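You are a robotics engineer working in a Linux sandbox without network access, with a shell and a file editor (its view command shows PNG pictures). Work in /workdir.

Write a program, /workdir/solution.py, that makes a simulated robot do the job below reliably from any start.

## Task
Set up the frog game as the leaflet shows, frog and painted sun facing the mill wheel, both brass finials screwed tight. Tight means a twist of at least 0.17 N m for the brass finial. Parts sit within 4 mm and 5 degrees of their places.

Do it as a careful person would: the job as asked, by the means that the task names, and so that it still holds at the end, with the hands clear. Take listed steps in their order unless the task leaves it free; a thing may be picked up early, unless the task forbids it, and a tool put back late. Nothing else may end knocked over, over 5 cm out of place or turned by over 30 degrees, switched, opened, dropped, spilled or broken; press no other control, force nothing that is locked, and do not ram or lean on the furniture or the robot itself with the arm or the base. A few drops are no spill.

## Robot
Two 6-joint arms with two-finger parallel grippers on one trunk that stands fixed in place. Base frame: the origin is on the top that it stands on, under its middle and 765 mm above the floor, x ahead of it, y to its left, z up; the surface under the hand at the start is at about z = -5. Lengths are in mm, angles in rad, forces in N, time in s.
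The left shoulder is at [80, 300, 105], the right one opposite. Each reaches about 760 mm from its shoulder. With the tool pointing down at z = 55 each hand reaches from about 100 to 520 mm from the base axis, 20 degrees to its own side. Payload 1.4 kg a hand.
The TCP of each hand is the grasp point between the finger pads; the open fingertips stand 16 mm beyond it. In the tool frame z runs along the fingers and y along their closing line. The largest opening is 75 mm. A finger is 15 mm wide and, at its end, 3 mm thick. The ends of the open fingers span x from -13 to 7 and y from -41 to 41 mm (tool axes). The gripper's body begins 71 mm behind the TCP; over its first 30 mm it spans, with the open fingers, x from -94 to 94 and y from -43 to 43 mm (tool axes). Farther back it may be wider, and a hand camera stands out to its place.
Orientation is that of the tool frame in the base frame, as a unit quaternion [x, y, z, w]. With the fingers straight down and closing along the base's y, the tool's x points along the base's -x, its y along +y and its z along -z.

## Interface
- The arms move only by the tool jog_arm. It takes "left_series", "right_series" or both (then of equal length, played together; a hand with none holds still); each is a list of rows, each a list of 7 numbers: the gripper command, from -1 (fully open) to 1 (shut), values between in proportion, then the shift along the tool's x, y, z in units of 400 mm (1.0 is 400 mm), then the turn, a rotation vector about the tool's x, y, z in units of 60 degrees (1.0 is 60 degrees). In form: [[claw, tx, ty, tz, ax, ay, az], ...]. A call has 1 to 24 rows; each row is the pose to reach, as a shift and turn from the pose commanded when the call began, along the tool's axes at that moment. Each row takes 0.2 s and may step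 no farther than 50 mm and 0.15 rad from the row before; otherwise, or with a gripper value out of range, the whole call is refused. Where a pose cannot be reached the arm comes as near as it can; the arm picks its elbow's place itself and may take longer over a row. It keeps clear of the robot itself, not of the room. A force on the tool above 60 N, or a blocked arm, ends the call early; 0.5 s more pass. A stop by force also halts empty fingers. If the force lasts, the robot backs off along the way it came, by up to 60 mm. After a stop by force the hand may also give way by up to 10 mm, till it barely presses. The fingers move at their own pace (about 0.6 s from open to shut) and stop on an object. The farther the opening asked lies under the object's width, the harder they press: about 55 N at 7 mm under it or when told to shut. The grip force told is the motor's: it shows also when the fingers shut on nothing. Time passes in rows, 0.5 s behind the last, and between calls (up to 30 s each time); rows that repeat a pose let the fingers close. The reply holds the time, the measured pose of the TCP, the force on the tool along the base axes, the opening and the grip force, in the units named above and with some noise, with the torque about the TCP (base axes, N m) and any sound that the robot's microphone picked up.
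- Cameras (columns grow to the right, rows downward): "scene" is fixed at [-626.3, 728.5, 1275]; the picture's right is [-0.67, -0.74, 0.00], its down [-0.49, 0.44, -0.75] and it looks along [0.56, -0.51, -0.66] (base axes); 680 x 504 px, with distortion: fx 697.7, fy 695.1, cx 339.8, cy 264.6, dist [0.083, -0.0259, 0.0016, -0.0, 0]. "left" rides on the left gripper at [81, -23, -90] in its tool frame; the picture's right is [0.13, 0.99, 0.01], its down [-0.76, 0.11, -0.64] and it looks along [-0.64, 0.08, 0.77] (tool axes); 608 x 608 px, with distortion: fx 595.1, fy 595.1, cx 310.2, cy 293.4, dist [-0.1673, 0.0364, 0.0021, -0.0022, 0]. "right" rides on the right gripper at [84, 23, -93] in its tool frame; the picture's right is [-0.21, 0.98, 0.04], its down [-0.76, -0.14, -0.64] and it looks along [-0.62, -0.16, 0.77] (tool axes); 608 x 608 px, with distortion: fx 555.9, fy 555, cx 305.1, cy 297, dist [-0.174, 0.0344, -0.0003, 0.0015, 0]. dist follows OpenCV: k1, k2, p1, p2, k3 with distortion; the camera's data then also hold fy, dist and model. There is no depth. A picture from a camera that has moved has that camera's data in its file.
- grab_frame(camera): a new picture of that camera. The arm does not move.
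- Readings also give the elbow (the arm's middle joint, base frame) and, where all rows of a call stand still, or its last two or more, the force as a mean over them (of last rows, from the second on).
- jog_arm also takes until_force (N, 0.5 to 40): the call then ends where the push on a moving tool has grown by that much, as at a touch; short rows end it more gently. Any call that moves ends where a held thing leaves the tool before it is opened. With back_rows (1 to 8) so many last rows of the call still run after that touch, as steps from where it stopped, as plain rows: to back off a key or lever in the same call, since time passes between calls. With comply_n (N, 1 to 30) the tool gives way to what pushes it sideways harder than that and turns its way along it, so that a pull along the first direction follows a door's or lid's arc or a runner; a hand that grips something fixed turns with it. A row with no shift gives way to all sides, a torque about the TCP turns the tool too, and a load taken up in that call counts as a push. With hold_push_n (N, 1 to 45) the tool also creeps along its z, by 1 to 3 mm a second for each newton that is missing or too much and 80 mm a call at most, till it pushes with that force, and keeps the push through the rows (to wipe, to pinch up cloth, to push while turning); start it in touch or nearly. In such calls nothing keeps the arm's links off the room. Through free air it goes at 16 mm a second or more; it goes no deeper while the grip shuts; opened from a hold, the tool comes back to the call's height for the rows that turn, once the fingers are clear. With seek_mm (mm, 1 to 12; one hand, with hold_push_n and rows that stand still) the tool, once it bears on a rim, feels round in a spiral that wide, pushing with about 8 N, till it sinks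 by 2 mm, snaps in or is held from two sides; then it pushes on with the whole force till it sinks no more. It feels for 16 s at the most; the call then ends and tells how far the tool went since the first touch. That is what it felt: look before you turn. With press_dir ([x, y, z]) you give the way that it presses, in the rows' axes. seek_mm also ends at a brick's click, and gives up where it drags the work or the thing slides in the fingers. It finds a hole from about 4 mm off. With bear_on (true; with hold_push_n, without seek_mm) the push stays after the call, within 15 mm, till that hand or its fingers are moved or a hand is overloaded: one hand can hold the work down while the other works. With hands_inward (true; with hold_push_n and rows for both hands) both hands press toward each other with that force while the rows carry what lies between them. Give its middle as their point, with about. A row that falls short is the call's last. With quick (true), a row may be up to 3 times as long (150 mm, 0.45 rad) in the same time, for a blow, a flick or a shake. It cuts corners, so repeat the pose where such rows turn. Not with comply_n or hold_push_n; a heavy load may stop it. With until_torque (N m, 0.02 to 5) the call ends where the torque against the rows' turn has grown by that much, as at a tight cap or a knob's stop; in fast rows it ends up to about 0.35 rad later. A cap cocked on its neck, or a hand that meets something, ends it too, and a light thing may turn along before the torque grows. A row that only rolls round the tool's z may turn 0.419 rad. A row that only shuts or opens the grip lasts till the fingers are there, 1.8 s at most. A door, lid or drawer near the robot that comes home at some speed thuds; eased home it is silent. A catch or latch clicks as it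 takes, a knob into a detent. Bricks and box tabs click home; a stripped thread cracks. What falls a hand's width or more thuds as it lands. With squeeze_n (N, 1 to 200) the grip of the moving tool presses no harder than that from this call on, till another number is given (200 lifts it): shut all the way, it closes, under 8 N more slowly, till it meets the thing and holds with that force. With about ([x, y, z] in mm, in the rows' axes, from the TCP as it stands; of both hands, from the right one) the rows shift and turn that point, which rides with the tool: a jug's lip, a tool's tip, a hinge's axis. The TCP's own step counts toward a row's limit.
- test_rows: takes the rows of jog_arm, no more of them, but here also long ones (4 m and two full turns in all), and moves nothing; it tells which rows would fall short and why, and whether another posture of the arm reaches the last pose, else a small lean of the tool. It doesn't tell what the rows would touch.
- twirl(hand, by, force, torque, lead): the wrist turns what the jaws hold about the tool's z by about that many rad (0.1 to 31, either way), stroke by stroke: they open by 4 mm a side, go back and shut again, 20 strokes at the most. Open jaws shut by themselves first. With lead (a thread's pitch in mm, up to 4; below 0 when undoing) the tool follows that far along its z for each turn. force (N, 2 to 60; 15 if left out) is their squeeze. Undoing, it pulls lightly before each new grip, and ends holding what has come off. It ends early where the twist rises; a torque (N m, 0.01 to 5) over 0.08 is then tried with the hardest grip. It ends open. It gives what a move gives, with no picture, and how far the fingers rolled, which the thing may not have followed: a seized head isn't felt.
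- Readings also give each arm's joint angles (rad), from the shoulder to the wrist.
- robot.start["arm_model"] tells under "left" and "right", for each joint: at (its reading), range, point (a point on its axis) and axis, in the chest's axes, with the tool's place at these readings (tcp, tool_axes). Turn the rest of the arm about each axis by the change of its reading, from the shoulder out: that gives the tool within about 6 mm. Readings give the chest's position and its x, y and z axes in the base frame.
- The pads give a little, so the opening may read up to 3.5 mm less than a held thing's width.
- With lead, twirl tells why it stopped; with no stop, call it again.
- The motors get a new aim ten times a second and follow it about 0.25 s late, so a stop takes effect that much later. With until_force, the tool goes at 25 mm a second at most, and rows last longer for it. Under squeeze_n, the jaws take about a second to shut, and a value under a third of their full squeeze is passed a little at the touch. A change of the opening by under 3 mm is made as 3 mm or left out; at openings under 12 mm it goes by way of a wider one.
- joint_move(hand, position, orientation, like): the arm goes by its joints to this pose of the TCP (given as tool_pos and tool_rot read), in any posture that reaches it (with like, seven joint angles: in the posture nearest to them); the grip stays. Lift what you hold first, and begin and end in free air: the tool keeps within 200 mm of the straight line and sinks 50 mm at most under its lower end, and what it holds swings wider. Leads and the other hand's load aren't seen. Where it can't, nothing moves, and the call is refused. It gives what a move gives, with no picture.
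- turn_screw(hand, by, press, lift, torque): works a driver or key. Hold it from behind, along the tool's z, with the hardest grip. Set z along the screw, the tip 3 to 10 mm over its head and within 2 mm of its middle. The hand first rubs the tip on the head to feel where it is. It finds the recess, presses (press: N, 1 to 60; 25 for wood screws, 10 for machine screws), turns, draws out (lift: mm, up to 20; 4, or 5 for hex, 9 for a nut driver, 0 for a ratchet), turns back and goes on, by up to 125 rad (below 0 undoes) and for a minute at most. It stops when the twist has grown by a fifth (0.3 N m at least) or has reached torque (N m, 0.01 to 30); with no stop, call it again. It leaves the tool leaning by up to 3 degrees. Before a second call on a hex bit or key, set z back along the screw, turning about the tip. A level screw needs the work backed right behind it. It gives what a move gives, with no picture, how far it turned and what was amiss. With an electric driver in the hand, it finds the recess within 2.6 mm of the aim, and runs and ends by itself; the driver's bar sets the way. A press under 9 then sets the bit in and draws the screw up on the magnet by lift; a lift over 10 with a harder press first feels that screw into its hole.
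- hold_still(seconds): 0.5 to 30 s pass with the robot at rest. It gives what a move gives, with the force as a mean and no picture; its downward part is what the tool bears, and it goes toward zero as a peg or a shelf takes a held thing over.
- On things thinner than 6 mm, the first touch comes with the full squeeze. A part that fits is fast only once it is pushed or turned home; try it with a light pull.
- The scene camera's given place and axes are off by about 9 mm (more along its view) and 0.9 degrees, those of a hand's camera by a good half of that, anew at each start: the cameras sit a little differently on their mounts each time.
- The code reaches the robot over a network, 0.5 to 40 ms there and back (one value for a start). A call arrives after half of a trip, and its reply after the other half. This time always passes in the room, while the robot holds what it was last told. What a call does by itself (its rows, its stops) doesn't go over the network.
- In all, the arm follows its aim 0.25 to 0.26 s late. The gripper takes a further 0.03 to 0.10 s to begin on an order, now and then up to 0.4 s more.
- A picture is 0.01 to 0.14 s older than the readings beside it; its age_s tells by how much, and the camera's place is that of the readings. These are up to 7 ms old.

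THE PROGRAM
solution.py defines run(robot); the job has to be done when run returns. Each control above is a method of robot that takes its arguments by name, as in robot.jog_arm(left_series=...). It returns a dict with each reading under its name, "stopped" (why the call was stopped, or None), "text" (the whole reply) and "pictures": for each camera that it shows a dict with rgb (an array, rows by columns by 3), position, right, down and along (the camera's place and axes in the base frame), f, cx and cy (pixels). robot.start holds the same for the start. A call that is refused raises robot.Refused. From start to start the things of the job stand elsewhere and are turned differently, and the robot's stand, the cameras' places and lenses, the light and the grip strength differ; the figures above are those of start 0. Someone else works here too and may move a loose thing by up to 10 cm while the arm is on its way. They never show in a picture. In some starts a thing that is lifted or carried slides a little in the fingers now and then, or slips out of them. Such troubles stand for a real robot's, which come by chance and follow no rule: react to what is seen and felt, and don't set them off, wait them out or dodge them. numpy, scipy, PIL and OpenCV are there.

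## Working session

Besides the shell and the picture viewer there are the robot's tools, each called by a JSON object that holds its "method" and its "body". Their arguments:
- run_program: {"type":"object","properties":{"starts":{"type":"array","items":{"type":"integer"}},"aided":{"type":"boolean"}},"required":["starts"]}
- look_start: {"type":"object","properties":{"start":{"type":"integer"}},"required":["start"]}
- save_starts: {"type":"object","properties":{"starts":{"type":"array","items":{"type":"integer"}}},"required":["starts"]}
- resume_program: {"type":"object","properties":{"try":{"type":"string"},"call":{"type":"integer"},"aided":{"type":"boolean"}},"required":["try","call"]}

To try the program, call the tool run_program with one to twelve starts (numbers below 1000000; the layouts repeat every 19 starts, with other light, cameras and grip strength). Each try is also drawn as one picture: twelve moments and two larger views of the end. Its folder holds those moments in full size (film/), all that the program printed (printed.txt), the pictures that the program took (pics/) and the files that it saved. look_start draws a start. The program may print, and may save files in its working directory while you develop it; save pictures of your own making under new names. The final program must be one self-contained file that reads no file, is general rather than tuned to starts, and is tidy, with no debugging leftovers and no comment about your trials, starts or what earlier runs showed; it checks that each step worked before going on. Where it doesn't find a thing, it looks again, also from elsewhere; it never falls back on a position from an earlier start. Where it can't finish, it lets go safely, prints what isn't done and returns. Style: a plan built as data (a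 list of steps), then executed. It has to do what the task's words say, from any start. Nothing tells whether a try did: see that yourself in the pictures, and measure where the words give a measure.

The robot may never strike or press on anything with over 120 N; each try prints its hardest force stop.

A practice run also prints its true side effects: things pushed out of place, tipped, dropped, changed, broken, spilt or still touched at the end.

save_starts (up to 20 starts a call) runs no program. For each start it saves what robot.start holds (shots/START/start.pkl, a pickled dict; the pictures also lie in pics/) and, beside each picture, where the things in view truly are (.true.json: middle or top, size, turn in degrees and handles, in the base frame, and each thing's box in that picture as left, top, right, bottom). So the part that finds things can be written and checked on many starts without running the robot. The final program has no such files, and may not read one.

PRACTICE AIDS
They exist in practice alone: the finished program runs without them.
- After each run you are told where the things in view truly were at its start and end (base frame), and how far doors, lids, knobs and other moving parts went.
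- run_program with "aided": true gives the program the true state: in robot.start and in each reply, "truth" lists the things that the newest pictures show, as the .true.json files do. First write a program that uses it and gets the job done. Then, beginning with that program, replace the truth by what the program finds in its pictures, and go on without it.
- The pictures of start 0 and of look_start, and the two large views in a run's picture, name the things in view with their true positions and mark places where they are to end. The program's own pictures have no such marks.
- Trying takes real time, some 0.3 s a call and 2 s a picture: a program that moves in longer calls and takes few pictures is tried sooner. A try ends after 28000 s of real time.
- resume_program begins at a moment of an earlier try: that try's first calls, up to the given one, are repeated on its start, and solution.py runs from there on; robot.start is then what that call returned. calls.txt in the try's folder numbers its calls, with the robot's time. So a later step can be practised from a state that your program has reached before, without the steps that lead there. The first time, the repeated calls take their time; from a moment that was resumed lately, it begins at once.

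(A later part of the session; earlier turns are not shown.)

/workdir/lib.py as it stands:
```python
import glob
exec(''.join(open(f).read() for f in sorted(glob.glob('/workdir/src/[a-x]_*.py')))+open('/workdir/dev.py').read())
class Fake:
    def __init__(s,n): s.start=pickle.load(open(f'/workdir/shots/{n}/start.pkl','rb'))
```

```bash
cd /workdir; ls; wc -l src/*.py dev.py ex4.py lib.py; cat src/a_base.py src/b_cam.py
```

```text
ba.pkl
ba.py
cabfit.py
cam.py
crops.py
dev.py
ex1.py
ex2.py
ex3.py
ex4.py
ex5.py
exhead.py
fitall.py
frogpose.pkl
kcal.py
kcal2.py
kcal3.py
kin.py
lib.py
mfit.py
mont.py
pics
runs
shots
solution.py
src
start0
t1.py
t10.py
t2.py
t3.py
t4.py
t5.py
t6.py
t7.py
t8.py
t9.py
tab.py
tr.py
v
  100 src/a_base.py
  216 src/b_cam.py
  170 src/b_solid.py
  174 src/c_parts.py
  256 src/d_arm.py
  225 src/e_room.py
  260 src/g_job.py
   59 dev.py
   31 ex4.py
    4 lib.py
 1495 total
"""Sets up the frog game in the leaflet's order.

Lengths are in mm, angles in rad, poses are 4 x 4 matrices.  The cabinet's frame has its
origin in the middle of the green top, x away from the robot and z up.
"""
import copy
import functools
import itertools
from dataclasses import dataclass, field

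import cv2
import numpy as np
from scipy.optimize import least_squares
from scipy.sparse.csgraph import dijkstra
from scipy.spatial import ConvexHull
from scipy.spatial.distance import cdist
from scipy.spatial.transform import Rotation

X, Y, Z = np.eye(3)
DEG = np.pi / 180


class Trouble(Exception):
    """A step could not be done as planned."""


# ---------------------------------------------------------------- poses

def frame(rot=None, pos=(0, 0, 0)):
    pose = np.eye(4)
    if rot is not None:
        pose[:3, :3] = rot
    pose[:3, 3] = pos
    return pose


def shift(*pos):
    return frame(None, np.ravel(pos))


def turn(axis, angle=1.0):
    return frame(cv2.Rodrigues(np.asarray(axis, float) * angle)[0])


def twist(v):
    """The pose of a shift v[:3] and a rotation vector v[3:]."""
    return frame(cv2.Rodrigues(np.array(v[3:6], float))[0], v[:3])


def rotvec(pose):
    return Rotation.from_matrix(pose[..., :3, :3]).as_rotvec()


def inv(pose):
    out = np.array(pose)
    out[..., :3, :3] = np.swapaxes(pose[..., :3, :3], -1, -2)
    out[..., :3, 3] = -(out[..., :3, :3] @ pose[..., :3, 3:])[..., 0]
    return out


def apply(pose, points):
    return np.asarray(points, float) @ pose[:3, :3].T + pose[:3, 3]


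def about(point, pose):
    """The motion `pose`, carried out about `point`."""
    return shift(point) @ pose @ shift(-np.asarray(point))


def unit(v):
    return v / (np.linalg.norm(v, axis=-1, keepdims=True) + 1e-12)


def gap(a, b):
    """Distance and angle between two poses."""
    return np.linalg.norm(a[:3, 3] - b[:3, 3]), np.linalg.norm(rotvec(inv(a) @ b))


def between(a, b, u):
    return frame((a @ turn(rotvec(inv(a) @ b), u))[:3, :3], a[:3, 3] + u * (b[:3, 3] - a[:3, 3]))


def heading(pose):
    return np.arctan2(pose[1, 0], pose[0, 0])


def tool_rot(yaw, pitch, roll=0.0):
    """A tool that points down, pitched toward the direction `yaw`."""
    return turn(Z, yaw) @ turn(Y, np.pi - pitch) @ turn(Z, roll)


def spins(axis, angles):
    """Rotations about the axis 0, 1 or 2 for a whole array of angles."""
    out = np.tile(np.eye(4), np.shape(angles) + (1, 1))
    i, j = (axis + 1) % 3, (axis + 2) % 3
    out[..., i, i] = out[..., j, j] = np.cos(angles)
    out[..., j, i] = np.sin(angles)
    out[..., i, j] = -np.sin(angles)
    return out


# ---------------------------------------------------------------- pictures

class View:
    """One picture with its lens and the best known pose of its camera."""

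    def __init__(self, picture, arm=None):
        self.rgb = np.asarray(picture["rgb"])
        self.size = np.array(self.rgb.shape[1::-1])
        self.focal = np.array([picture["f"], picture.get("fy", picture["f"])])
        self.centre = np.array([picture["cx"], picture["cy"]])
        self.dist = np.array(picture.get("dist", np.zeros(5)), float)
        axes = np.array([picture["right"], picture["down"], picture["along"]]).T
        self.told = frame(Rotation.from_matrix(axes).as_matrix(), picture["position"])
        self.pose = self.told
        self.arm = arm
        self.joints = self.lash = None
        self.width = 75.0
        self.on_cabinet = None
        self.screens = []
        self.cache = {}

    @property
    def image(self):
        if "image" not in self.cache:
            self.cache["image"] = cv2.GaussianBlur(self.rgb.astype(np.float32) / 255, (0, 0), 0.8)
        return self.cache["image"]

    @property
    def tones(self):
        """Brightness and two hues, on scales on which light and shade count little."""
        if "tones" not in self.cache:
            mix = np.array([[0.33, 0.33, 0.33], [0.7, -0.7, 0], [0.35, 0.35, -0.7]], np.float32)
            self.cache["tones"] = np.log(self.image + 0.12) @ mix.T
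        return self.cache["tones"]

    @property
    def grain(self):
        """The slope of the tones that noise alone gives."""
        if "grain" not in self.cache:
            steps = np.linalg.norm(self.tones[::4, 2:] - self.tones[::4, :-2], axis=2) / 2
            self.cache["grain"] = 0.004 + float(np.median(steps))
        return self.cache["grain"]

    def pixels(self, local):
        """Pixels of points given in the camera's frame."""
        depth = np.maximum(local[..., 2], 1e-3)
        x, y = local[..., 0] / depth, local[..., 1] / depth
        k1, k2, p1, p2, k3 = self.dist
        r = np.minimum(x * x + y * y, 1.2)
        g = 1 + r * (k1 + r * (k2 + r * k3))
        x, y = np.clip(x, -30, 30), np.clip(y, -30, 30)
        bent = np.stack([x * g + 2 * p1 * x * y + p2 * (r + 2 * x * x),
                         y * g + p1 * (r + 2 * y * y) + 2 * p2 * x * y], -1)
        return bent * self.focal + self.centre

    def project(self, points):
        return self.pixels(apply(inv(self.pose), points))

    def inside(self, uv, border=3):
        return (uv > border).all(-1) & (uv < self.size - 1 - border).all(-1)

    def rays(self, uv):
        lens = np.array([[self.focal[0], 0, self.centre[0]], [0, self.focal[1], self.centre[1]], [0, 0, 1]])
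        flat = cv2.undistortPointsIter(np.array(uv, float).reshape(-1, 1, 2), lens, self.dist,
                                       None, None, (3, 30, 1e-8)).reshape(-1, 2)
        return np.c_[flat, np.ones(len(flat))] @ self.pose[:3, :3].T

    def on_level(self, uv, z):
        rays = self.rays(uv)
        return self.pose[:3, 3] + rays * ((z - self.pose[2, 3]) / np.minimum(rays[:, 2], -1e-3))[:, None]


def sample(image, uv, border=cv2.BORDER_REPLICATE):
    flat = uv.reshape(-1, uv.shape[-2], 2).astype(np.float32)
    out = cv2.remap(image, flat[..., 0], flat[..., 1], cv2.INTER_LINEAR, borderMode=border)
    return out.reshape(uv.shape[:-1] + image.shape[2:])


def pixel_normals(view, local, along, outward):
    """Pixels of edge points, and the edges' normals in the picture, turned toward `outward`."""
    uv = view.pixels(local)
    step = view.pixels(local + 0.1 * along) - uv
    normal = unit(np.c_[step[:, 1], -step[:, 0]])
    side = ((view.pixels(local + 0.1 * outward) - uv) * normal).sum(1)
    return uv, normal * np.where(side < 0, -1, 1)[:, None]


def pose_jacobian(view, local, normal):
    """How far the pixels move along `normal` with a small twist in the camera's frame."""
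    uv = view.pixels(local)
    grad = np.stack([((view.pixels(local + 0.01 * e) - uv) * normal).sum(1) for e in np.eye(3)], 1) / 0.01
    return np.c_[grad, np.cross(local, grad)]


def peak(strength, offsets, weight):
    """The strongest weighted peak of each row: its offset, to a fraction of a pixel, and height."""
    inner = strength[:, 1:-1]
    tops = (inner >= strength[:, :-2]) & (inner >= strength[:, 2:])
    i = (inner * tops * weight[..., 1:-1]).argmax(1) + 1
    rows = np.arange(len(i))
    a, b, c = strength[rows, i - 1], strength[rows, i], strength[rows, i + 1]
    fine = np.clip(0.5 * (a - c) / (a - 2 * b + c - 1e-9), -1, 1) * (offsets[1] - offsets[0])
    return offsets[i] + fine, b * tops[rows, i - 1], i


# ---------------------------------------------------------------- the cabinet

CABINET_HALF = (127.0, 142.0)
CABINET_HEIGHT = 62.0
RINGS = [(-85, -80), (-85, 0), (-85, 80), (-10, -80), (-10, 80), (65, -80), (65, 0), (65, 80)]


def cabinet_edges():
    """Points on the edges of the top, their outward normals and their kind."""
    rows = []

    def circle(x, y, r, z, count, kind):
        for a in np.arange(count) * 2 * np.pi / count:
            rows.append((x + r * np.cos(a), y + r * np.sin(a), z, np.cos(a), np.sin(a), 0, kind))

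    def oblong(x, y, a, b, count, kind):
        for side, u in itertools.product((-1, 1), (np.arange(count) + 0.5) / count * 1.6 - 0.8):
            rows.append((x + u * a, y + side * b, 0, 0, side, 0, kind))
            rows.append((x + side * a, y + u * b, 0, side, 0, 0, kind))

    for x, y in RINGS:
        circle(x, y, 19.3, 0, 28, 1)
        circle(x, y, 16.7, 0.35, 28, 2)
    oblong(0, 0, 12.05, 8.1, 7, 0)
    for side in (-1, 1):
        oblong(-85, 27 * side, 5.1, 4.1, 4, 0)
        oblong(-30, 125 * side, 15.85, 3.35, 6, 0)
        oblong(110, 125 * side, 8.05, 8.05, 6, 0)
        for y in (56, 104):
            circle(-85, y * side, 3.2, 0, 10, 0)
    oblong(0, 0, *CABINET_HALF, 40, 3)
    rows = np.array(rows, float)
    return rows[:, :3], rows[:, 3:6], rows[:, 6].astype(int)


CABINET_EDGES = cabinet_edges()


def fit_cabinet(view, seen, reaches, doubt=(30.0, 0.1), bare=True):
    """Refines `seen`, the cabinet's pose in the camera's frame, on the `bare` edges of its top.

    The camera may be off by `doubt` (mm, rad).  Gives the pose, the count of edge points
    that agree and the count in view.
    """
    points, outward, kind = CABINET_EDGES
    prior, first, off = np.diag(np.repeat(doubt, 3) ** -2.0), seen, np.zeros(6)
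    for reach in reaches:
        local = apply(seen, points)
        uv, normal = pixel_normals(view, local, np.cross(Z, outward) @ seen[:3, :3].T, outward @ seen[:3, :3].T)
        shown = view.inside(uv) & (local[:, 2] > 30) & bare
        offsets = np.arange(-reach - 1, reach + 1.01, 0.5)
        line = sample(view.image, uv[:, None] + offsets[None, :, None] * normal[:, None])
        step, level = line[:, 2:] - line[:, :-2], line[:, 1:-1].mean(2) + 0.15
        strength = np.choose(kind[:, None], [step[..., 1], 0.6 * step[..., 1] - step[..., 0], step[..., 0],
                                             np.linalg.norm(step, axis=2)]).clip(0)
        found, height, i = peak(strength, offsets[1:-1], np.exp(-0.8 * (offsets[1:-1] / reach) ** 2))
        trust = np.clip(height / level[np.arange(len(i)), i] / 0.08, 0, 1) ** 2 * shown
        target = uv + found[:, None] * normal
        for _ in range(3):
            local = apply(seen, points)
            miss = ((view.pixels(local) - target) * normal).sum(1) * shown
            jac = pose_jacobian(view, local, normal) * shown[:, None]
            weight = trust / (1 + (4 * miss / reach) ** 2) * 2 / reach
            off = off - np.linalg.solve((jac.T * weight) @ jac + prior, (jac.T * weight) @ miss + prior @ off)
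            seen = twist(off) @ first
    return seen, (trust * (np.abs(miss) < 0.9)).sum(), shown.sum()


def green_patch(view, level):
    """The middle of the green patch that is most like the cabinet's top, or None."""
    grid = np.stack(np.meshgrid(np.arange(100, 700, 4.0), np.arange(-600, 300, 4.0), [level]), -1)[:, :, 0]
    r, g, b = np.moveaxis(sample(view.image, view.project(grid), cv2.BORDER_CONSTANT), -1, 0)
    green = np.clip((g - np.maximum(r, b)) / (g + 0.05) / 0.06, 0, 1)
    share = cv2.GaussianBlur(cv2.blur(green, (64, 71), borderType=cv2.BORDER_CONSTANT), (0, 0), 3)
    return grid.reshape(-1, 3)[share.argmax()] if share.max() > 0.1 else None


def guess_cabinet(view, seen, span=230):
    """Poses of the cabinet that fit the dark score holes, given only a rough pose `seen`."""
    ticks = np.arange(-span, span, 1.0)
    local = apply(seen, np.stack([*np.meshgrid(ticks, ticks), np.zeros((len(ticks),) * 2)], -1))
    uv = view.pixels(local)
    uv[local[..., 2] < 40] = -9
    flat = np.log(sample(view.image[..., 1], uv, cv2.BORDER_CONSTANT) + 0.06)
    soft = cv2.GaussianBlur(flat, (0, 0), 3)
    around = np.sort([np.roll(soft, (int(25 * np.sin(a)), int(25 * np.cos(a))), (0, 1))
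                      for a in np.arange(12) * np.pi / 6], 0)
    dark = around[2] - cv2.GaussianBlur(flat, (0, 0), 5)
    spots = np.argwhere((dark == cv2.dilate(dark, np.ones((31, 31)))) & (dark > 0.2))
    spots = spots[np.argsort(-dark[tuple(spots.T)])[:12]]
    holes = spots[:, 1] - span + 1j * (spots[:, 0] - span)
    model = np.array([x + 1j * y for x, y in RINGS])
    matches = set()
    for (i, j), (a, b) in itertools.product(itertools.combinations(range(len(holes)), 2),
                                            itertools.permutations(range(len(model)), 2)):
        ratio = (holes[i] - holes[j]) / (model[a] - model[b])
        if abs(np.log(ratio)) < 0.4:
            apart = np.abs((ratio * (model - model[a]) + holes[i])[:, None] - holes)
            matches.add(tuple((m, apart[m].argmin()) for m in range(len(model)) if apart[m].min() < 18))
    guesses = []
    for match in sorted(matches, key=lambda m: (-len(m), m))[:8]:
        points = np.array([(*RINGS[m], 0) for m, _ in match])
        target = np.array([uv[tuple(spots[h])] for _, h in match])

        def misses(v):
            return np.r_[(view.pixels(apply(seen @ twist(v), points)) - target).ravel() / 2, v[:3] / 60, v[3:] / 0.1]

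        guesses.append(seen @ twist(least_squares(misses, np.zeros(6)).x))
    return guesses
```

```bash
cd /workdir; cat src/b_solid.py src/c_parts.py
```

```text
# ---------------------------------------------------------------- shapes

def block(x, y, z):
    return np.array(list(itertools.product(x, y, z)), float)


def tiers(*levels):
    """Oblongs (half length, half width, height) around the z axis."""
    return np.vstack([block((-a, a), (-b, b), (z,)) for a, b, z in levels])


def lathe(*levels, sides=24):
    """Circles (radius, height) around the z axis."""
    a = np.arange(sides) * 2 * np.pi / sides
    return np.vstack([np.c_[r * np.cos(a), r * np.sin(a), np.full(sides, z)] for r, z in levels])


def egg(centre, radii, pitch=0.0):
    ball = lathe(*[(np.sin(a), np.cos(a)) for a in (np.arange(7) + 0.5) * np.pi / 7], sides=14) * 1.015
    return apply(shift(centre) @ turn(Y, pitch), ball * radii)


def slab(outline, low, high):
    """An outline in x and z, drawn out along y."""
    return np.array([(x, y, z) for x, z in outline for y in (low, high)], float)


def mirrored(piece, axis):
    return [piece, piece * (1 - 2 * axis)]


class Solid:
    """A union of convex pieces, each given by its corners, with points along its edges."""

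    def __init__(self, pieces, step=2.0):
        self.pieces = pieces
        self.corners = np.vstack(pieces)
        planes, edges, first = [], [], 0
        for piece in pieces:
            hull = ConvexHull(piece)
            planes.append(np.unique(hull.equations.round(4) + 0.0, axis=0))
            for i, k in itertools.product(range(len(hull.simplices)), range(3)):
                j = hull.neighbors[i, k]
                if j > i and hull.equations[i, :3] @ hull.equations[j, :3] < 0.9999:
                    a, b = first + np.delete(hull.simplices[i], k)
                    length = np.linalg.norm(self.corners[a] - self.corners[b])
                    count = int(length / step + 0.5) or 1
                    edges += [(a, b, (n + 0.5) / count, length / count, *hull.equations[i, :3], *hull.equations[j, :3])
                              for n in range(count)]
            first += len(piece)
        self.planes = np.vstack(planes).astype(np.float32)
        self.starts = np.cumsum([0] + [len(p) for p in planes[:-1]])
        edges = np.array(edges)
        a, b = self.corners[edges[:, 0].astype(int)], self.corners[edges[:, 1].astype(int)]
        points, one, two = a + edges[:, 2:3] * (b - a), edges[:, 4:7], edges[:, 7:10]
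        bare = np.all([self.distance(points + 0.1 * unit(way)) > 0.01
                       for way in (one + two, one - 0.4 * two, two - 0.4 * one)], 0)
        self.points, self.along, self.length = points[bare], unit(b - a)[bare], edges[bare, 3]
        self.one, self.two = one[bare], two[bare]
        self.sharp = (self.one * self.two).sum(1) < 0.75
        self.edges = edges[bare]
        self.middle = (self.corners.min(0) + self.corners.max(0)) / 2
        self.radius = np.linalg.norm(self.corners - self.middle, axis=1).max()

    def distance(self, points):
        """No more than the distance of points from the surface; below 0 inside."""
        height = points.astype(np.float32) @ self.planes[:, :3].T + self.planes[:, 3]
        return np.maximum.reduceat(height, self.starts, -1).min(-1)

    def hides(self, points, eye, margin=-0.15):
        """Whether the solid, grown by `margin`, lies between points and an eye."""
        way = unit(eye - points)
        ahead = ((self.middle - points) * way).sum(1).clip(0)
        near = np.linalg.norm(points + ahead[:, None] * way - self.middle, axis=1) < self.radius + 2 * abs(margin)
        hidden = np.zeros(len(points), bool)
        if near.any():
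            height = points[near].astype(np.float32) @ self.planes[:, :3].T + self.planes[:, 3] - np.float32(margin)
            slope = way[near].astype(np.float32) @ self.planes[:, :3].T
            cut = -height / np.where(np.abs(slope) < 1e-6, 1e-6, slope)
            entry = np.maximum.reduceat(np.where(slope < -1e-6, cut, 0), self.starts, 1)
            leave = np.minimum.reduceat(np.where(slope < -1e-6, np.inf, cut), self.starts, 1)
            within = entry < np.linalg.norm(eye - points[near], axis=1)[:, None]
            hidden[near] = ((leave > np.maximum(entry, 0)) & within).any(1)
        return hidden

    def outline(self, eye):
        """The edge points that show from an eye, and which of them lie on a rim."""
        way = eye - self.points
        one, two = (way * self.one).sum(1) > 0, (way * self.two).sum(1) > 0
        shown = np.flatnonzero((one != two) | (one & self.sharp))
        shown = shown[~self.hides(self.points[shown], eye)]
        return shown, (one != two)[shown]


def edge_profiles(view, uv, normal, offsets):
    """How sharply the colour changes across edge points, at offsets along their normals."""
    line = uv[:, None] + np.r_[offsets[0] - 0.7, offsets, offsets[-1] + 0.7][None, :, None] * normal[:, None]
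    aside = 1.5 * normal[:, None, ::-1] * [1, -1]
    colour = sum(sample(view.tones, line + k * aside) for k in (-1, 0, 1)) / 3
    return np.linalg.norm(colour[:, 2:] - colour[:, :-2], axis=2) / 1.4


def shown_edges(view, solid, pose, screens):
    """The solid's edge points that a view shows past the (solid, pose, margin) in `screens`."""
    eye = view.pose[:3, 3]
    index, rim = solid.outline(apply(inv(pose), eye))
    seen = inv(view.pose) @ pose
    local = apply(seen, solid.points[index])
    keep = view.inside(view.pixels(local), 6) & (local[:, 2] > 20)
    for other, placed, margin in screens:
        back = inv(placed)
        keep[keep] = ~other.hides(apply(back @ pose, solid.points[index[keep]]), apply(back, eye), margin)
    index, rim, local = index[keep], rim[keep], local[keep]
    along = solid.along[index] @ seen[:3, :3].T
    uv, normal = pixel_normals(view, local, along, (solid.one + solid.two)[index] @ seen[:3, :3].T)
    weight = solid.length[index] * np.linalg.norm(np.cross(along, unit(local)), axis=1) * np.where(rim, 1.0, 0.5)
    return index, uv, normal, weight


@dataclass
class Fit:
    pose: np.ndarray
    score: float
    shown: float
    info: np.ndarray = None
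    slips: np.ndarray = None


def fit_solid(views, solid, pose, doubt, screens=(), reaches=(8, 5, 3, 2, 2), wobble=0.6, start=None):
    """Refines a pose on the edges in several views.

    `doubt` is a 6 x 6 matrix whose columns are the twists by which `pose` may be off, and
    each view may be off sideways by `wobble` mm.  The score is the share of the outline
    that the pictures bear out; `shown` is the outline's length in all views.
    """
    count = len(views)
    free, slips = np.zeros(6), np.zeros((count, 2))
    if start is not None:
        step = inv(pose) @ start
        free = np.linalg.lstsq(doubt, np.r_[step[:3, 3], rotvec(step)], rcond=1e-6)[0]
    scales = [wobble * v.focal[0] / np.linalg.norm(v.pose[:3, 3] - pose[:3, 3]) for v in views]
    for reach in reaches:
        placed, rows = pose @ twist(doubt @ free), []
        offsets = np.arange(-np.ceil(reach / 0.7) - 1, np.ceil(reach / 0.7) + 1.1) * 0.7
        for k, view in enumerate(views):
            index, uv, normal, weight = shown_edges(view, solid, placed, [*screens, *view.screens])
            if len(index) < 4:
                continue
            strength = edge_profiles(view, uv + scales[k] * slips[k], normal, offsets)
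            found, height, _ = peak(strength, offsets, np.exp(-0.9 * (offsets / reach) ** 2) / np.sqrt(strength + 0.02))
            seen = inv(view.pose) @ placed
            grad = pose_jacobian(view, apply(seen, solid.points[index]), normal)[:, :3] @ seen[:3, :3]
            jac = np.zeros((len(index), 6 + 2 * count))
            jac[:, :6] = np.c_[grad, np.cross(solid.points[index], grad)] @ doubt
            jac[:, 6 + 2 * k:8 + 2 * k] = scales[k] * normal
            rows.append((jac, found, weight, np.clip((height - view.grain) / (2 * view.grain), 0, 1)))
        if not rows:
            return Fit(placed, 0.0, 0.0, np.eye(6), slips)
        jac, found, weight, trust = (np.concatenate(r) for r in zip(*rows))
        now, step = np.r_[free, slips.ravel()], np.zeros(6 + 2 * count)
        for _ in range(4):
            pull = weight * trust / (1 + (3 * (jac @ step - found) / reach) ** 2) / reach
            info = (jac.T * pull) @ jac + np.eye(len(now))
            step = np.linalg.solve(info, (jac.T * pull) @ found - now)
        free, slips = free + step[:6], slips + step[6:].reshape(-1, 2)
    agree = trust * np.exp(-0.5 * ((jac @ step - found) / 0.9) ** 2)
    return Fit(pose @ twist(doubt @ free), (weight * agree).sum() / weight.sum(), weight.sum(), info[:6, :6],
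               slips * np.array(scales)[:, None])


# ---------------------------------------------------------------- the gripper

OPEN_WIDTH = 75.0
PAD = 8.0
FINGER = np.array([(14.5, 4, -5, 0, 2.1), (2, 6.6, -15.8, 0, 5), (-13, 6.3, -29.7, 0.8, 7.8),
                   (-71, 7, -82, 4.2, 32)])


@functools.lru_cache(None)
def gripper_solid(width):
    levels = [block((front, rear), (width / 2 + inner, width / 2 + outer), (z,))
              for z, front, rear, inner, outer in FINGER]
    fingers = [piece for pair in zip(levels, levels[1:]) for piece in mirrored(np.vstack(pair), Y)]
    return Solid(fingers + [block((-94, 7), (-68, 68), (-100, -68))], 4)


def gripper_balls(width):
    """Balls (x, y, z, radius) that fill the gripper."""
    balls = []
    for z in (14, 9, 4, -2, -10, -20, -32, -46, -62):
        front, rear, inner, outer = (np.interp(-z, -FINGER[:, 0], FINGER[:, k]) for k in range(1, 5))
        r = max((outer - inner) / 2, 1.5)
        for x in np.linspace(front - r, rear + r, int((front - rear) / max(2.4 * r, 6)) + 1):
            balls += [(x, side * (width / 2 + inner + r), z, r) for side in (-1, 1)]
    balls += [(x, y, -86, 18) for x in (-76, -44, -11) for y in (-50, -17, 17, 50)]
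    return np.array(balls + [(-44, 0, z, 33) for z in (-115, -145, -170)])


# ---------------------------------------------------------------- the parts

def pinches(points, axis, width, ahead, tilts, cost=0.0):
    """Grips (tool pose, width, cost) that close along `axis` with the pads at the points.

    The tool points along `ahead`, tilted about the axis.
    """
    grips = []
    for point, tilt, side in itertools.product(points, tilts, (-1, 1)):
        z = apply(turn(axis, tilt * DEG), ahead)
        rot = np.c_[np.cross(side * axis, z), side * axis, z]
        grips.append((frame(rot, point - PAD * z), width, cost + abs(tilt) / 90))
    return grips


def turns(axis, count):
    return [turn(axis, 2 * np.pi * k / count) for k in range(count)]


class Kind:
    """A kind of part, in a frame in which it stands upright on its seat at z = 0.

    `groups` are lists of convex pieces, and each group gets one box for keeping clear of it.
    `twins` are the turns that leave it alike, `downs` the ways in which it may lie,
    and `depth` is how far it goes into its seat.
    """

    def __init__(self, name, groups, grips=(), twins=(np.eye(4),), downs=(-Z,), depth=0.0, step=2.0):
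        self.name, self.twins, self.depth = name, twins, depth
        self.solid = Solid([piece for group in groups for piece in group], step)
        self.bounds = np.array([(np.vstack(g).min(0), np.vstack(g).max(0)) for g in groups])
        hull = ConvexHull(self.solid.corners)
        self.rests = []
        for down in downs:
            *normal, offset = hull.equations[(hull.equations[:, :3] @ down).argmax()]
            level = frame(Rotation.align_vectors([-Z], [normal])[0].as_matrix())
            self.rests.append(shift(*-apply(level, self.solid.middle)[:2], -offset) @ level)
        grips = [g for g in grips if self.admits(g[0], g[1] + 6)]
        self.grips, self.widths, self.costs = (np.array([g[k] for g in grips]) for k in range(3))
        spots = self.solid.points[np.unique((self.solid.points // (3 * step)), axis=0, return_index=True)[1]]
        self.balls = np.c_[spots, np.zeros(len(spots))]

    def admits(self, tool, width):
        balls = gripper_balls(width)
        return all((self.solid.distance(apply(tool, balls[:, :3] - back * Z)) > balls[:, 3] - 0.5).all()
                   for back in (0, 8, 18, 30))


def frog_kind():
    body = [egg((3, 0, 19), (24.5, 16.8, 15), 0.45), *mirrored(egg((11, 16.5, 13), (14, 6.5, 7.5)), Y)]
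    head = [egg((-16, 0, 39), (17, 17.5, 8), 0.5), egg((-17, 0, 25), (16.5, 16.2, 4.5)),
            *mirrored(egg((-10, 9, 46), (4.5,) * 3), Y)]
    tilts = range(-60, 61, 10)
    grips = (pinches([(x, 0, z) for x in (-4, 2) for z in (7, 10)], Y, 44, -Z, tilts)
             + pinches([(0, 0, z) for z in (7, 10)], X, 54, -Z, tilts, 0.6))
    return Kind("frog", [[tiers((27.3, 22.3, 0), (27.3, 22.3, 8.5))], body, head,
                         [tiers((11.7, 7.7, 0), (11.7, 7.7, -12), (10.2, 6.2, -14))]], grips,
                downs=[-Z, *mirrored(unit(0.7 * X - Z), X), *mirrored(unit(0.8 * Y - Z), Y),
                       *mirrored(unit(Y + 0.2 * Z), Y), unit(X + 0.5 * Z), -X], depth=14)


def fork_kind():
    prong = slab([(2.7, 23), (8, 23), (8, 36), (4.9, 36), (2.7, 31.7)], -5.8, 5.8)
    points, tilts = [(0, 0, z) for z in (14, 20)], range(-70, 71, 10)
    return Kind("fork", [[tiers((8, 5.8, 0), (8, 5.8, 23)), *mirrored(prong, X)],
                         [tiers((4.8, 3.8, 0), (4.8, 3.8, -12), (3.8, 2.8, -14))]],
                pinches(points, Y, 12, -Z, tilts) + pinches(points, X, 16, -Z, tilts),
                turns(Z, 2), [-Z, unit(X - 0.05 * Z), unit(Y - 0.05 * Z)], 14, 1.5)


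def wheel_kind():
    discs = [apply(turn(X, np.pi / 2), d) for d in mirrored(lathe((16, 16), (16, 18)), Z)]
    axle = apply(turn(X, np.pi / 2), lathe((1.9, -35), (1.9, 35), sides=8))
    grips = (pinches([(0, 0, -4)], X, 31, -Z, range(-40, 41, 10))
             + pinches([(0, 0, 12)], Y, 36, -Z, [0], 1.0))
    grips = [(spin @ tool, width, cost) for spin in turns(Y, 18) for tool, width, cost in grips]
    return Kind("wheel", [discs + [apply(turn(X, np.pi / 2), lathe((14.5, -16), (14.5, 16)))], [axle]], grips,
                turns(Y, 18), depth=13)


def bridge_kind():
    ring = [[(r * np.cos(a), 8 + r * np.sin(a)) for r in (20.2, 29)] for a in np.linspace(0, np.pi, 13)]
    arch = [slab(a + b, -7.9, 7.9) for a, b in zip(ring, ring[1:])]
    legs = mirrored(block((20.2, 29), (-7.9, 7.9), (0, 8)), X)
    pins = mirrored(lathe((2.9, 0), (2.9, -9.7), (1.7, -12), sides=10) + 24 * X, X)
    tilts = range(-90, 91, 10)
    grips = (pinches([(0, 0, 31)], Y, 16, -Z, range(-60, 61, 10))
             + pinches([(0, y, z) for y in (-2, 0, 2) for z in (7, 10)], X, 58, -Z, tilts, 0.2))
    for a in np.array([15, 50, 90, 130, 165]) * DEG:
        out = np.array([np.cos(a), 0, np.sin(a)])
        for side in (-1, 1):
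            grips += pinches([8 * Z + 24.5 * out], out, 9, side * Y, range(-30, 31, 15), 0.8)
    return Kind("bridge", [arch[:3] + legs[:1], arch[3:9], arch[9:] + legs[1:], pins[:1], pins[1:]], grips,
                turns(Z, 2), [Y, -Z], 12)


POST_HEIGHT, STUD = 100.0, 9.0


def post_kind():
    pillar = np.vstack([block((3.3, 13), (3.3, 13), (0, POST_HEIGHT - 4)), block((4.8, 11.7), (4.8, 11.7), (POST_HEIGHT,))])
    body = [tiers((7.1, 7.1, 0), (7.1, 7.1, POST_HEIGHT)), *[apply(t, pillar) for t in turns(Z, 4)]]
    grips = [(t @ tool, width, cost) for t in turns(Z, 2)[:1] + turns(Z, 4)[1:2]
             for tool, width, cost in pinches([(0, 0, z) for z in (72, 84)], Y, 26, -Z, range(-70, 71, 10))]
    return Kind("post", [body, [lathe((2.8, POST_HEIGHT), (2.8, POST_HEIGHT + STUD), sides=10)],
                         [tiers((7.7, 7.7, 0), (7.7, 7.7, -25), (6, 6, -28))]], grips, turns(Z, 4), [-Z, Y], 28, 4)


def panel_kind():
    a = np.linspace(0, np.pi, 17)
    arch = slab(np.c_[90 * np.cos(a), 95 + 30 * np.sin(a)], -3, 3)
    points = [(x, 0, 95 + 30 * np.sqrt(1 - (x / 90) ** 2) - 14) for x in (-70, -50, -25, 0, 25, 50, 70)]
    return Kind("panel", [[block((-117.3, 117.3), (-3, 3), (0, 95))], [arch]],
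                [g for p in points for g in pinches([p], Y, 6, -Z, range(-60, 61, 10), abs(p[0]) / 60)],
                depth=POST_HEIGHT, step=6)


def fence_kind():
    outline = [(-29.6, 0), (132.3, 0), (132.3, 95), (105.3, 95), (-29.6, 39.5)]
    points = [(x, 0, 39.5 + 0.411 * (x + 29.6) - 15) for x in (35, 50, 65, 80, 95)]
    return Kind("fence", [[slab(outline, -3, 3)], [tiers((15.3, 3, 0), (15.3, 3, -9.5), (13.8, 1.8, -12))]],
                [g for p in points for g in pinches([p], Y, 6, -Z, range(-70, 71, 10), abs(p[0] - 62) / 60)],
                depth=POST_HEIGHT, step=5)


def finial_kind():
    knob = lathe((12.4, 14), (12.4, 26.5), (10.8, 29.2), (6.2, 31.2), (0.5, 32))
    grips = [(t @ tool, width, cost) for t in turns(Z, 36)[:18]
             for tool, width, cost in pinches([(0, 0, 19)], Y, 25, -Z, range(-60, 61, 10))]
    return Kind("finial", [[lathe((15, 0), (15, 3)), lathe((7.5, 3), (7.5, 14), sides=16), knob]], grips,
                turns(Z, 36), [-Z, unit(X + 0.1 * Z)], STUD)


def board_kind():
    holders = [(-100, 60, 26, 22, 16), (-110, -60, 11, 32, 13.5), (-40, -60, 11, 32, 13.5), (10, 90, 12, 12, 15.5),
               (10, 30, 12, 12, 15.5), (50, -33, 12, 4, 24.5), (50, -87, 12, 4, 24.5)]
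    return Kind("board", [[block((-165, 165), (-125, 125), (-BOARD, 0))]]
                + [[block((x - a, x + a), (y - b, y + b), (0, h))] for x, y, a, b, h in holders], step=4)


BOARD = 8.5
KINDS = {kind.name: kind for kind in (
    frog_kind(), fork_kind(), wheel_kind(), bridge_kind(), post_kind(), panel_kind(), fence_kind(), finial_kind(),
    board_kind(), Kind("cabinet", [[tiers((*CABINET_HALF, -CABINET_HEIGHT), (*CABINET_HALF, 0))]], step=10))}
```

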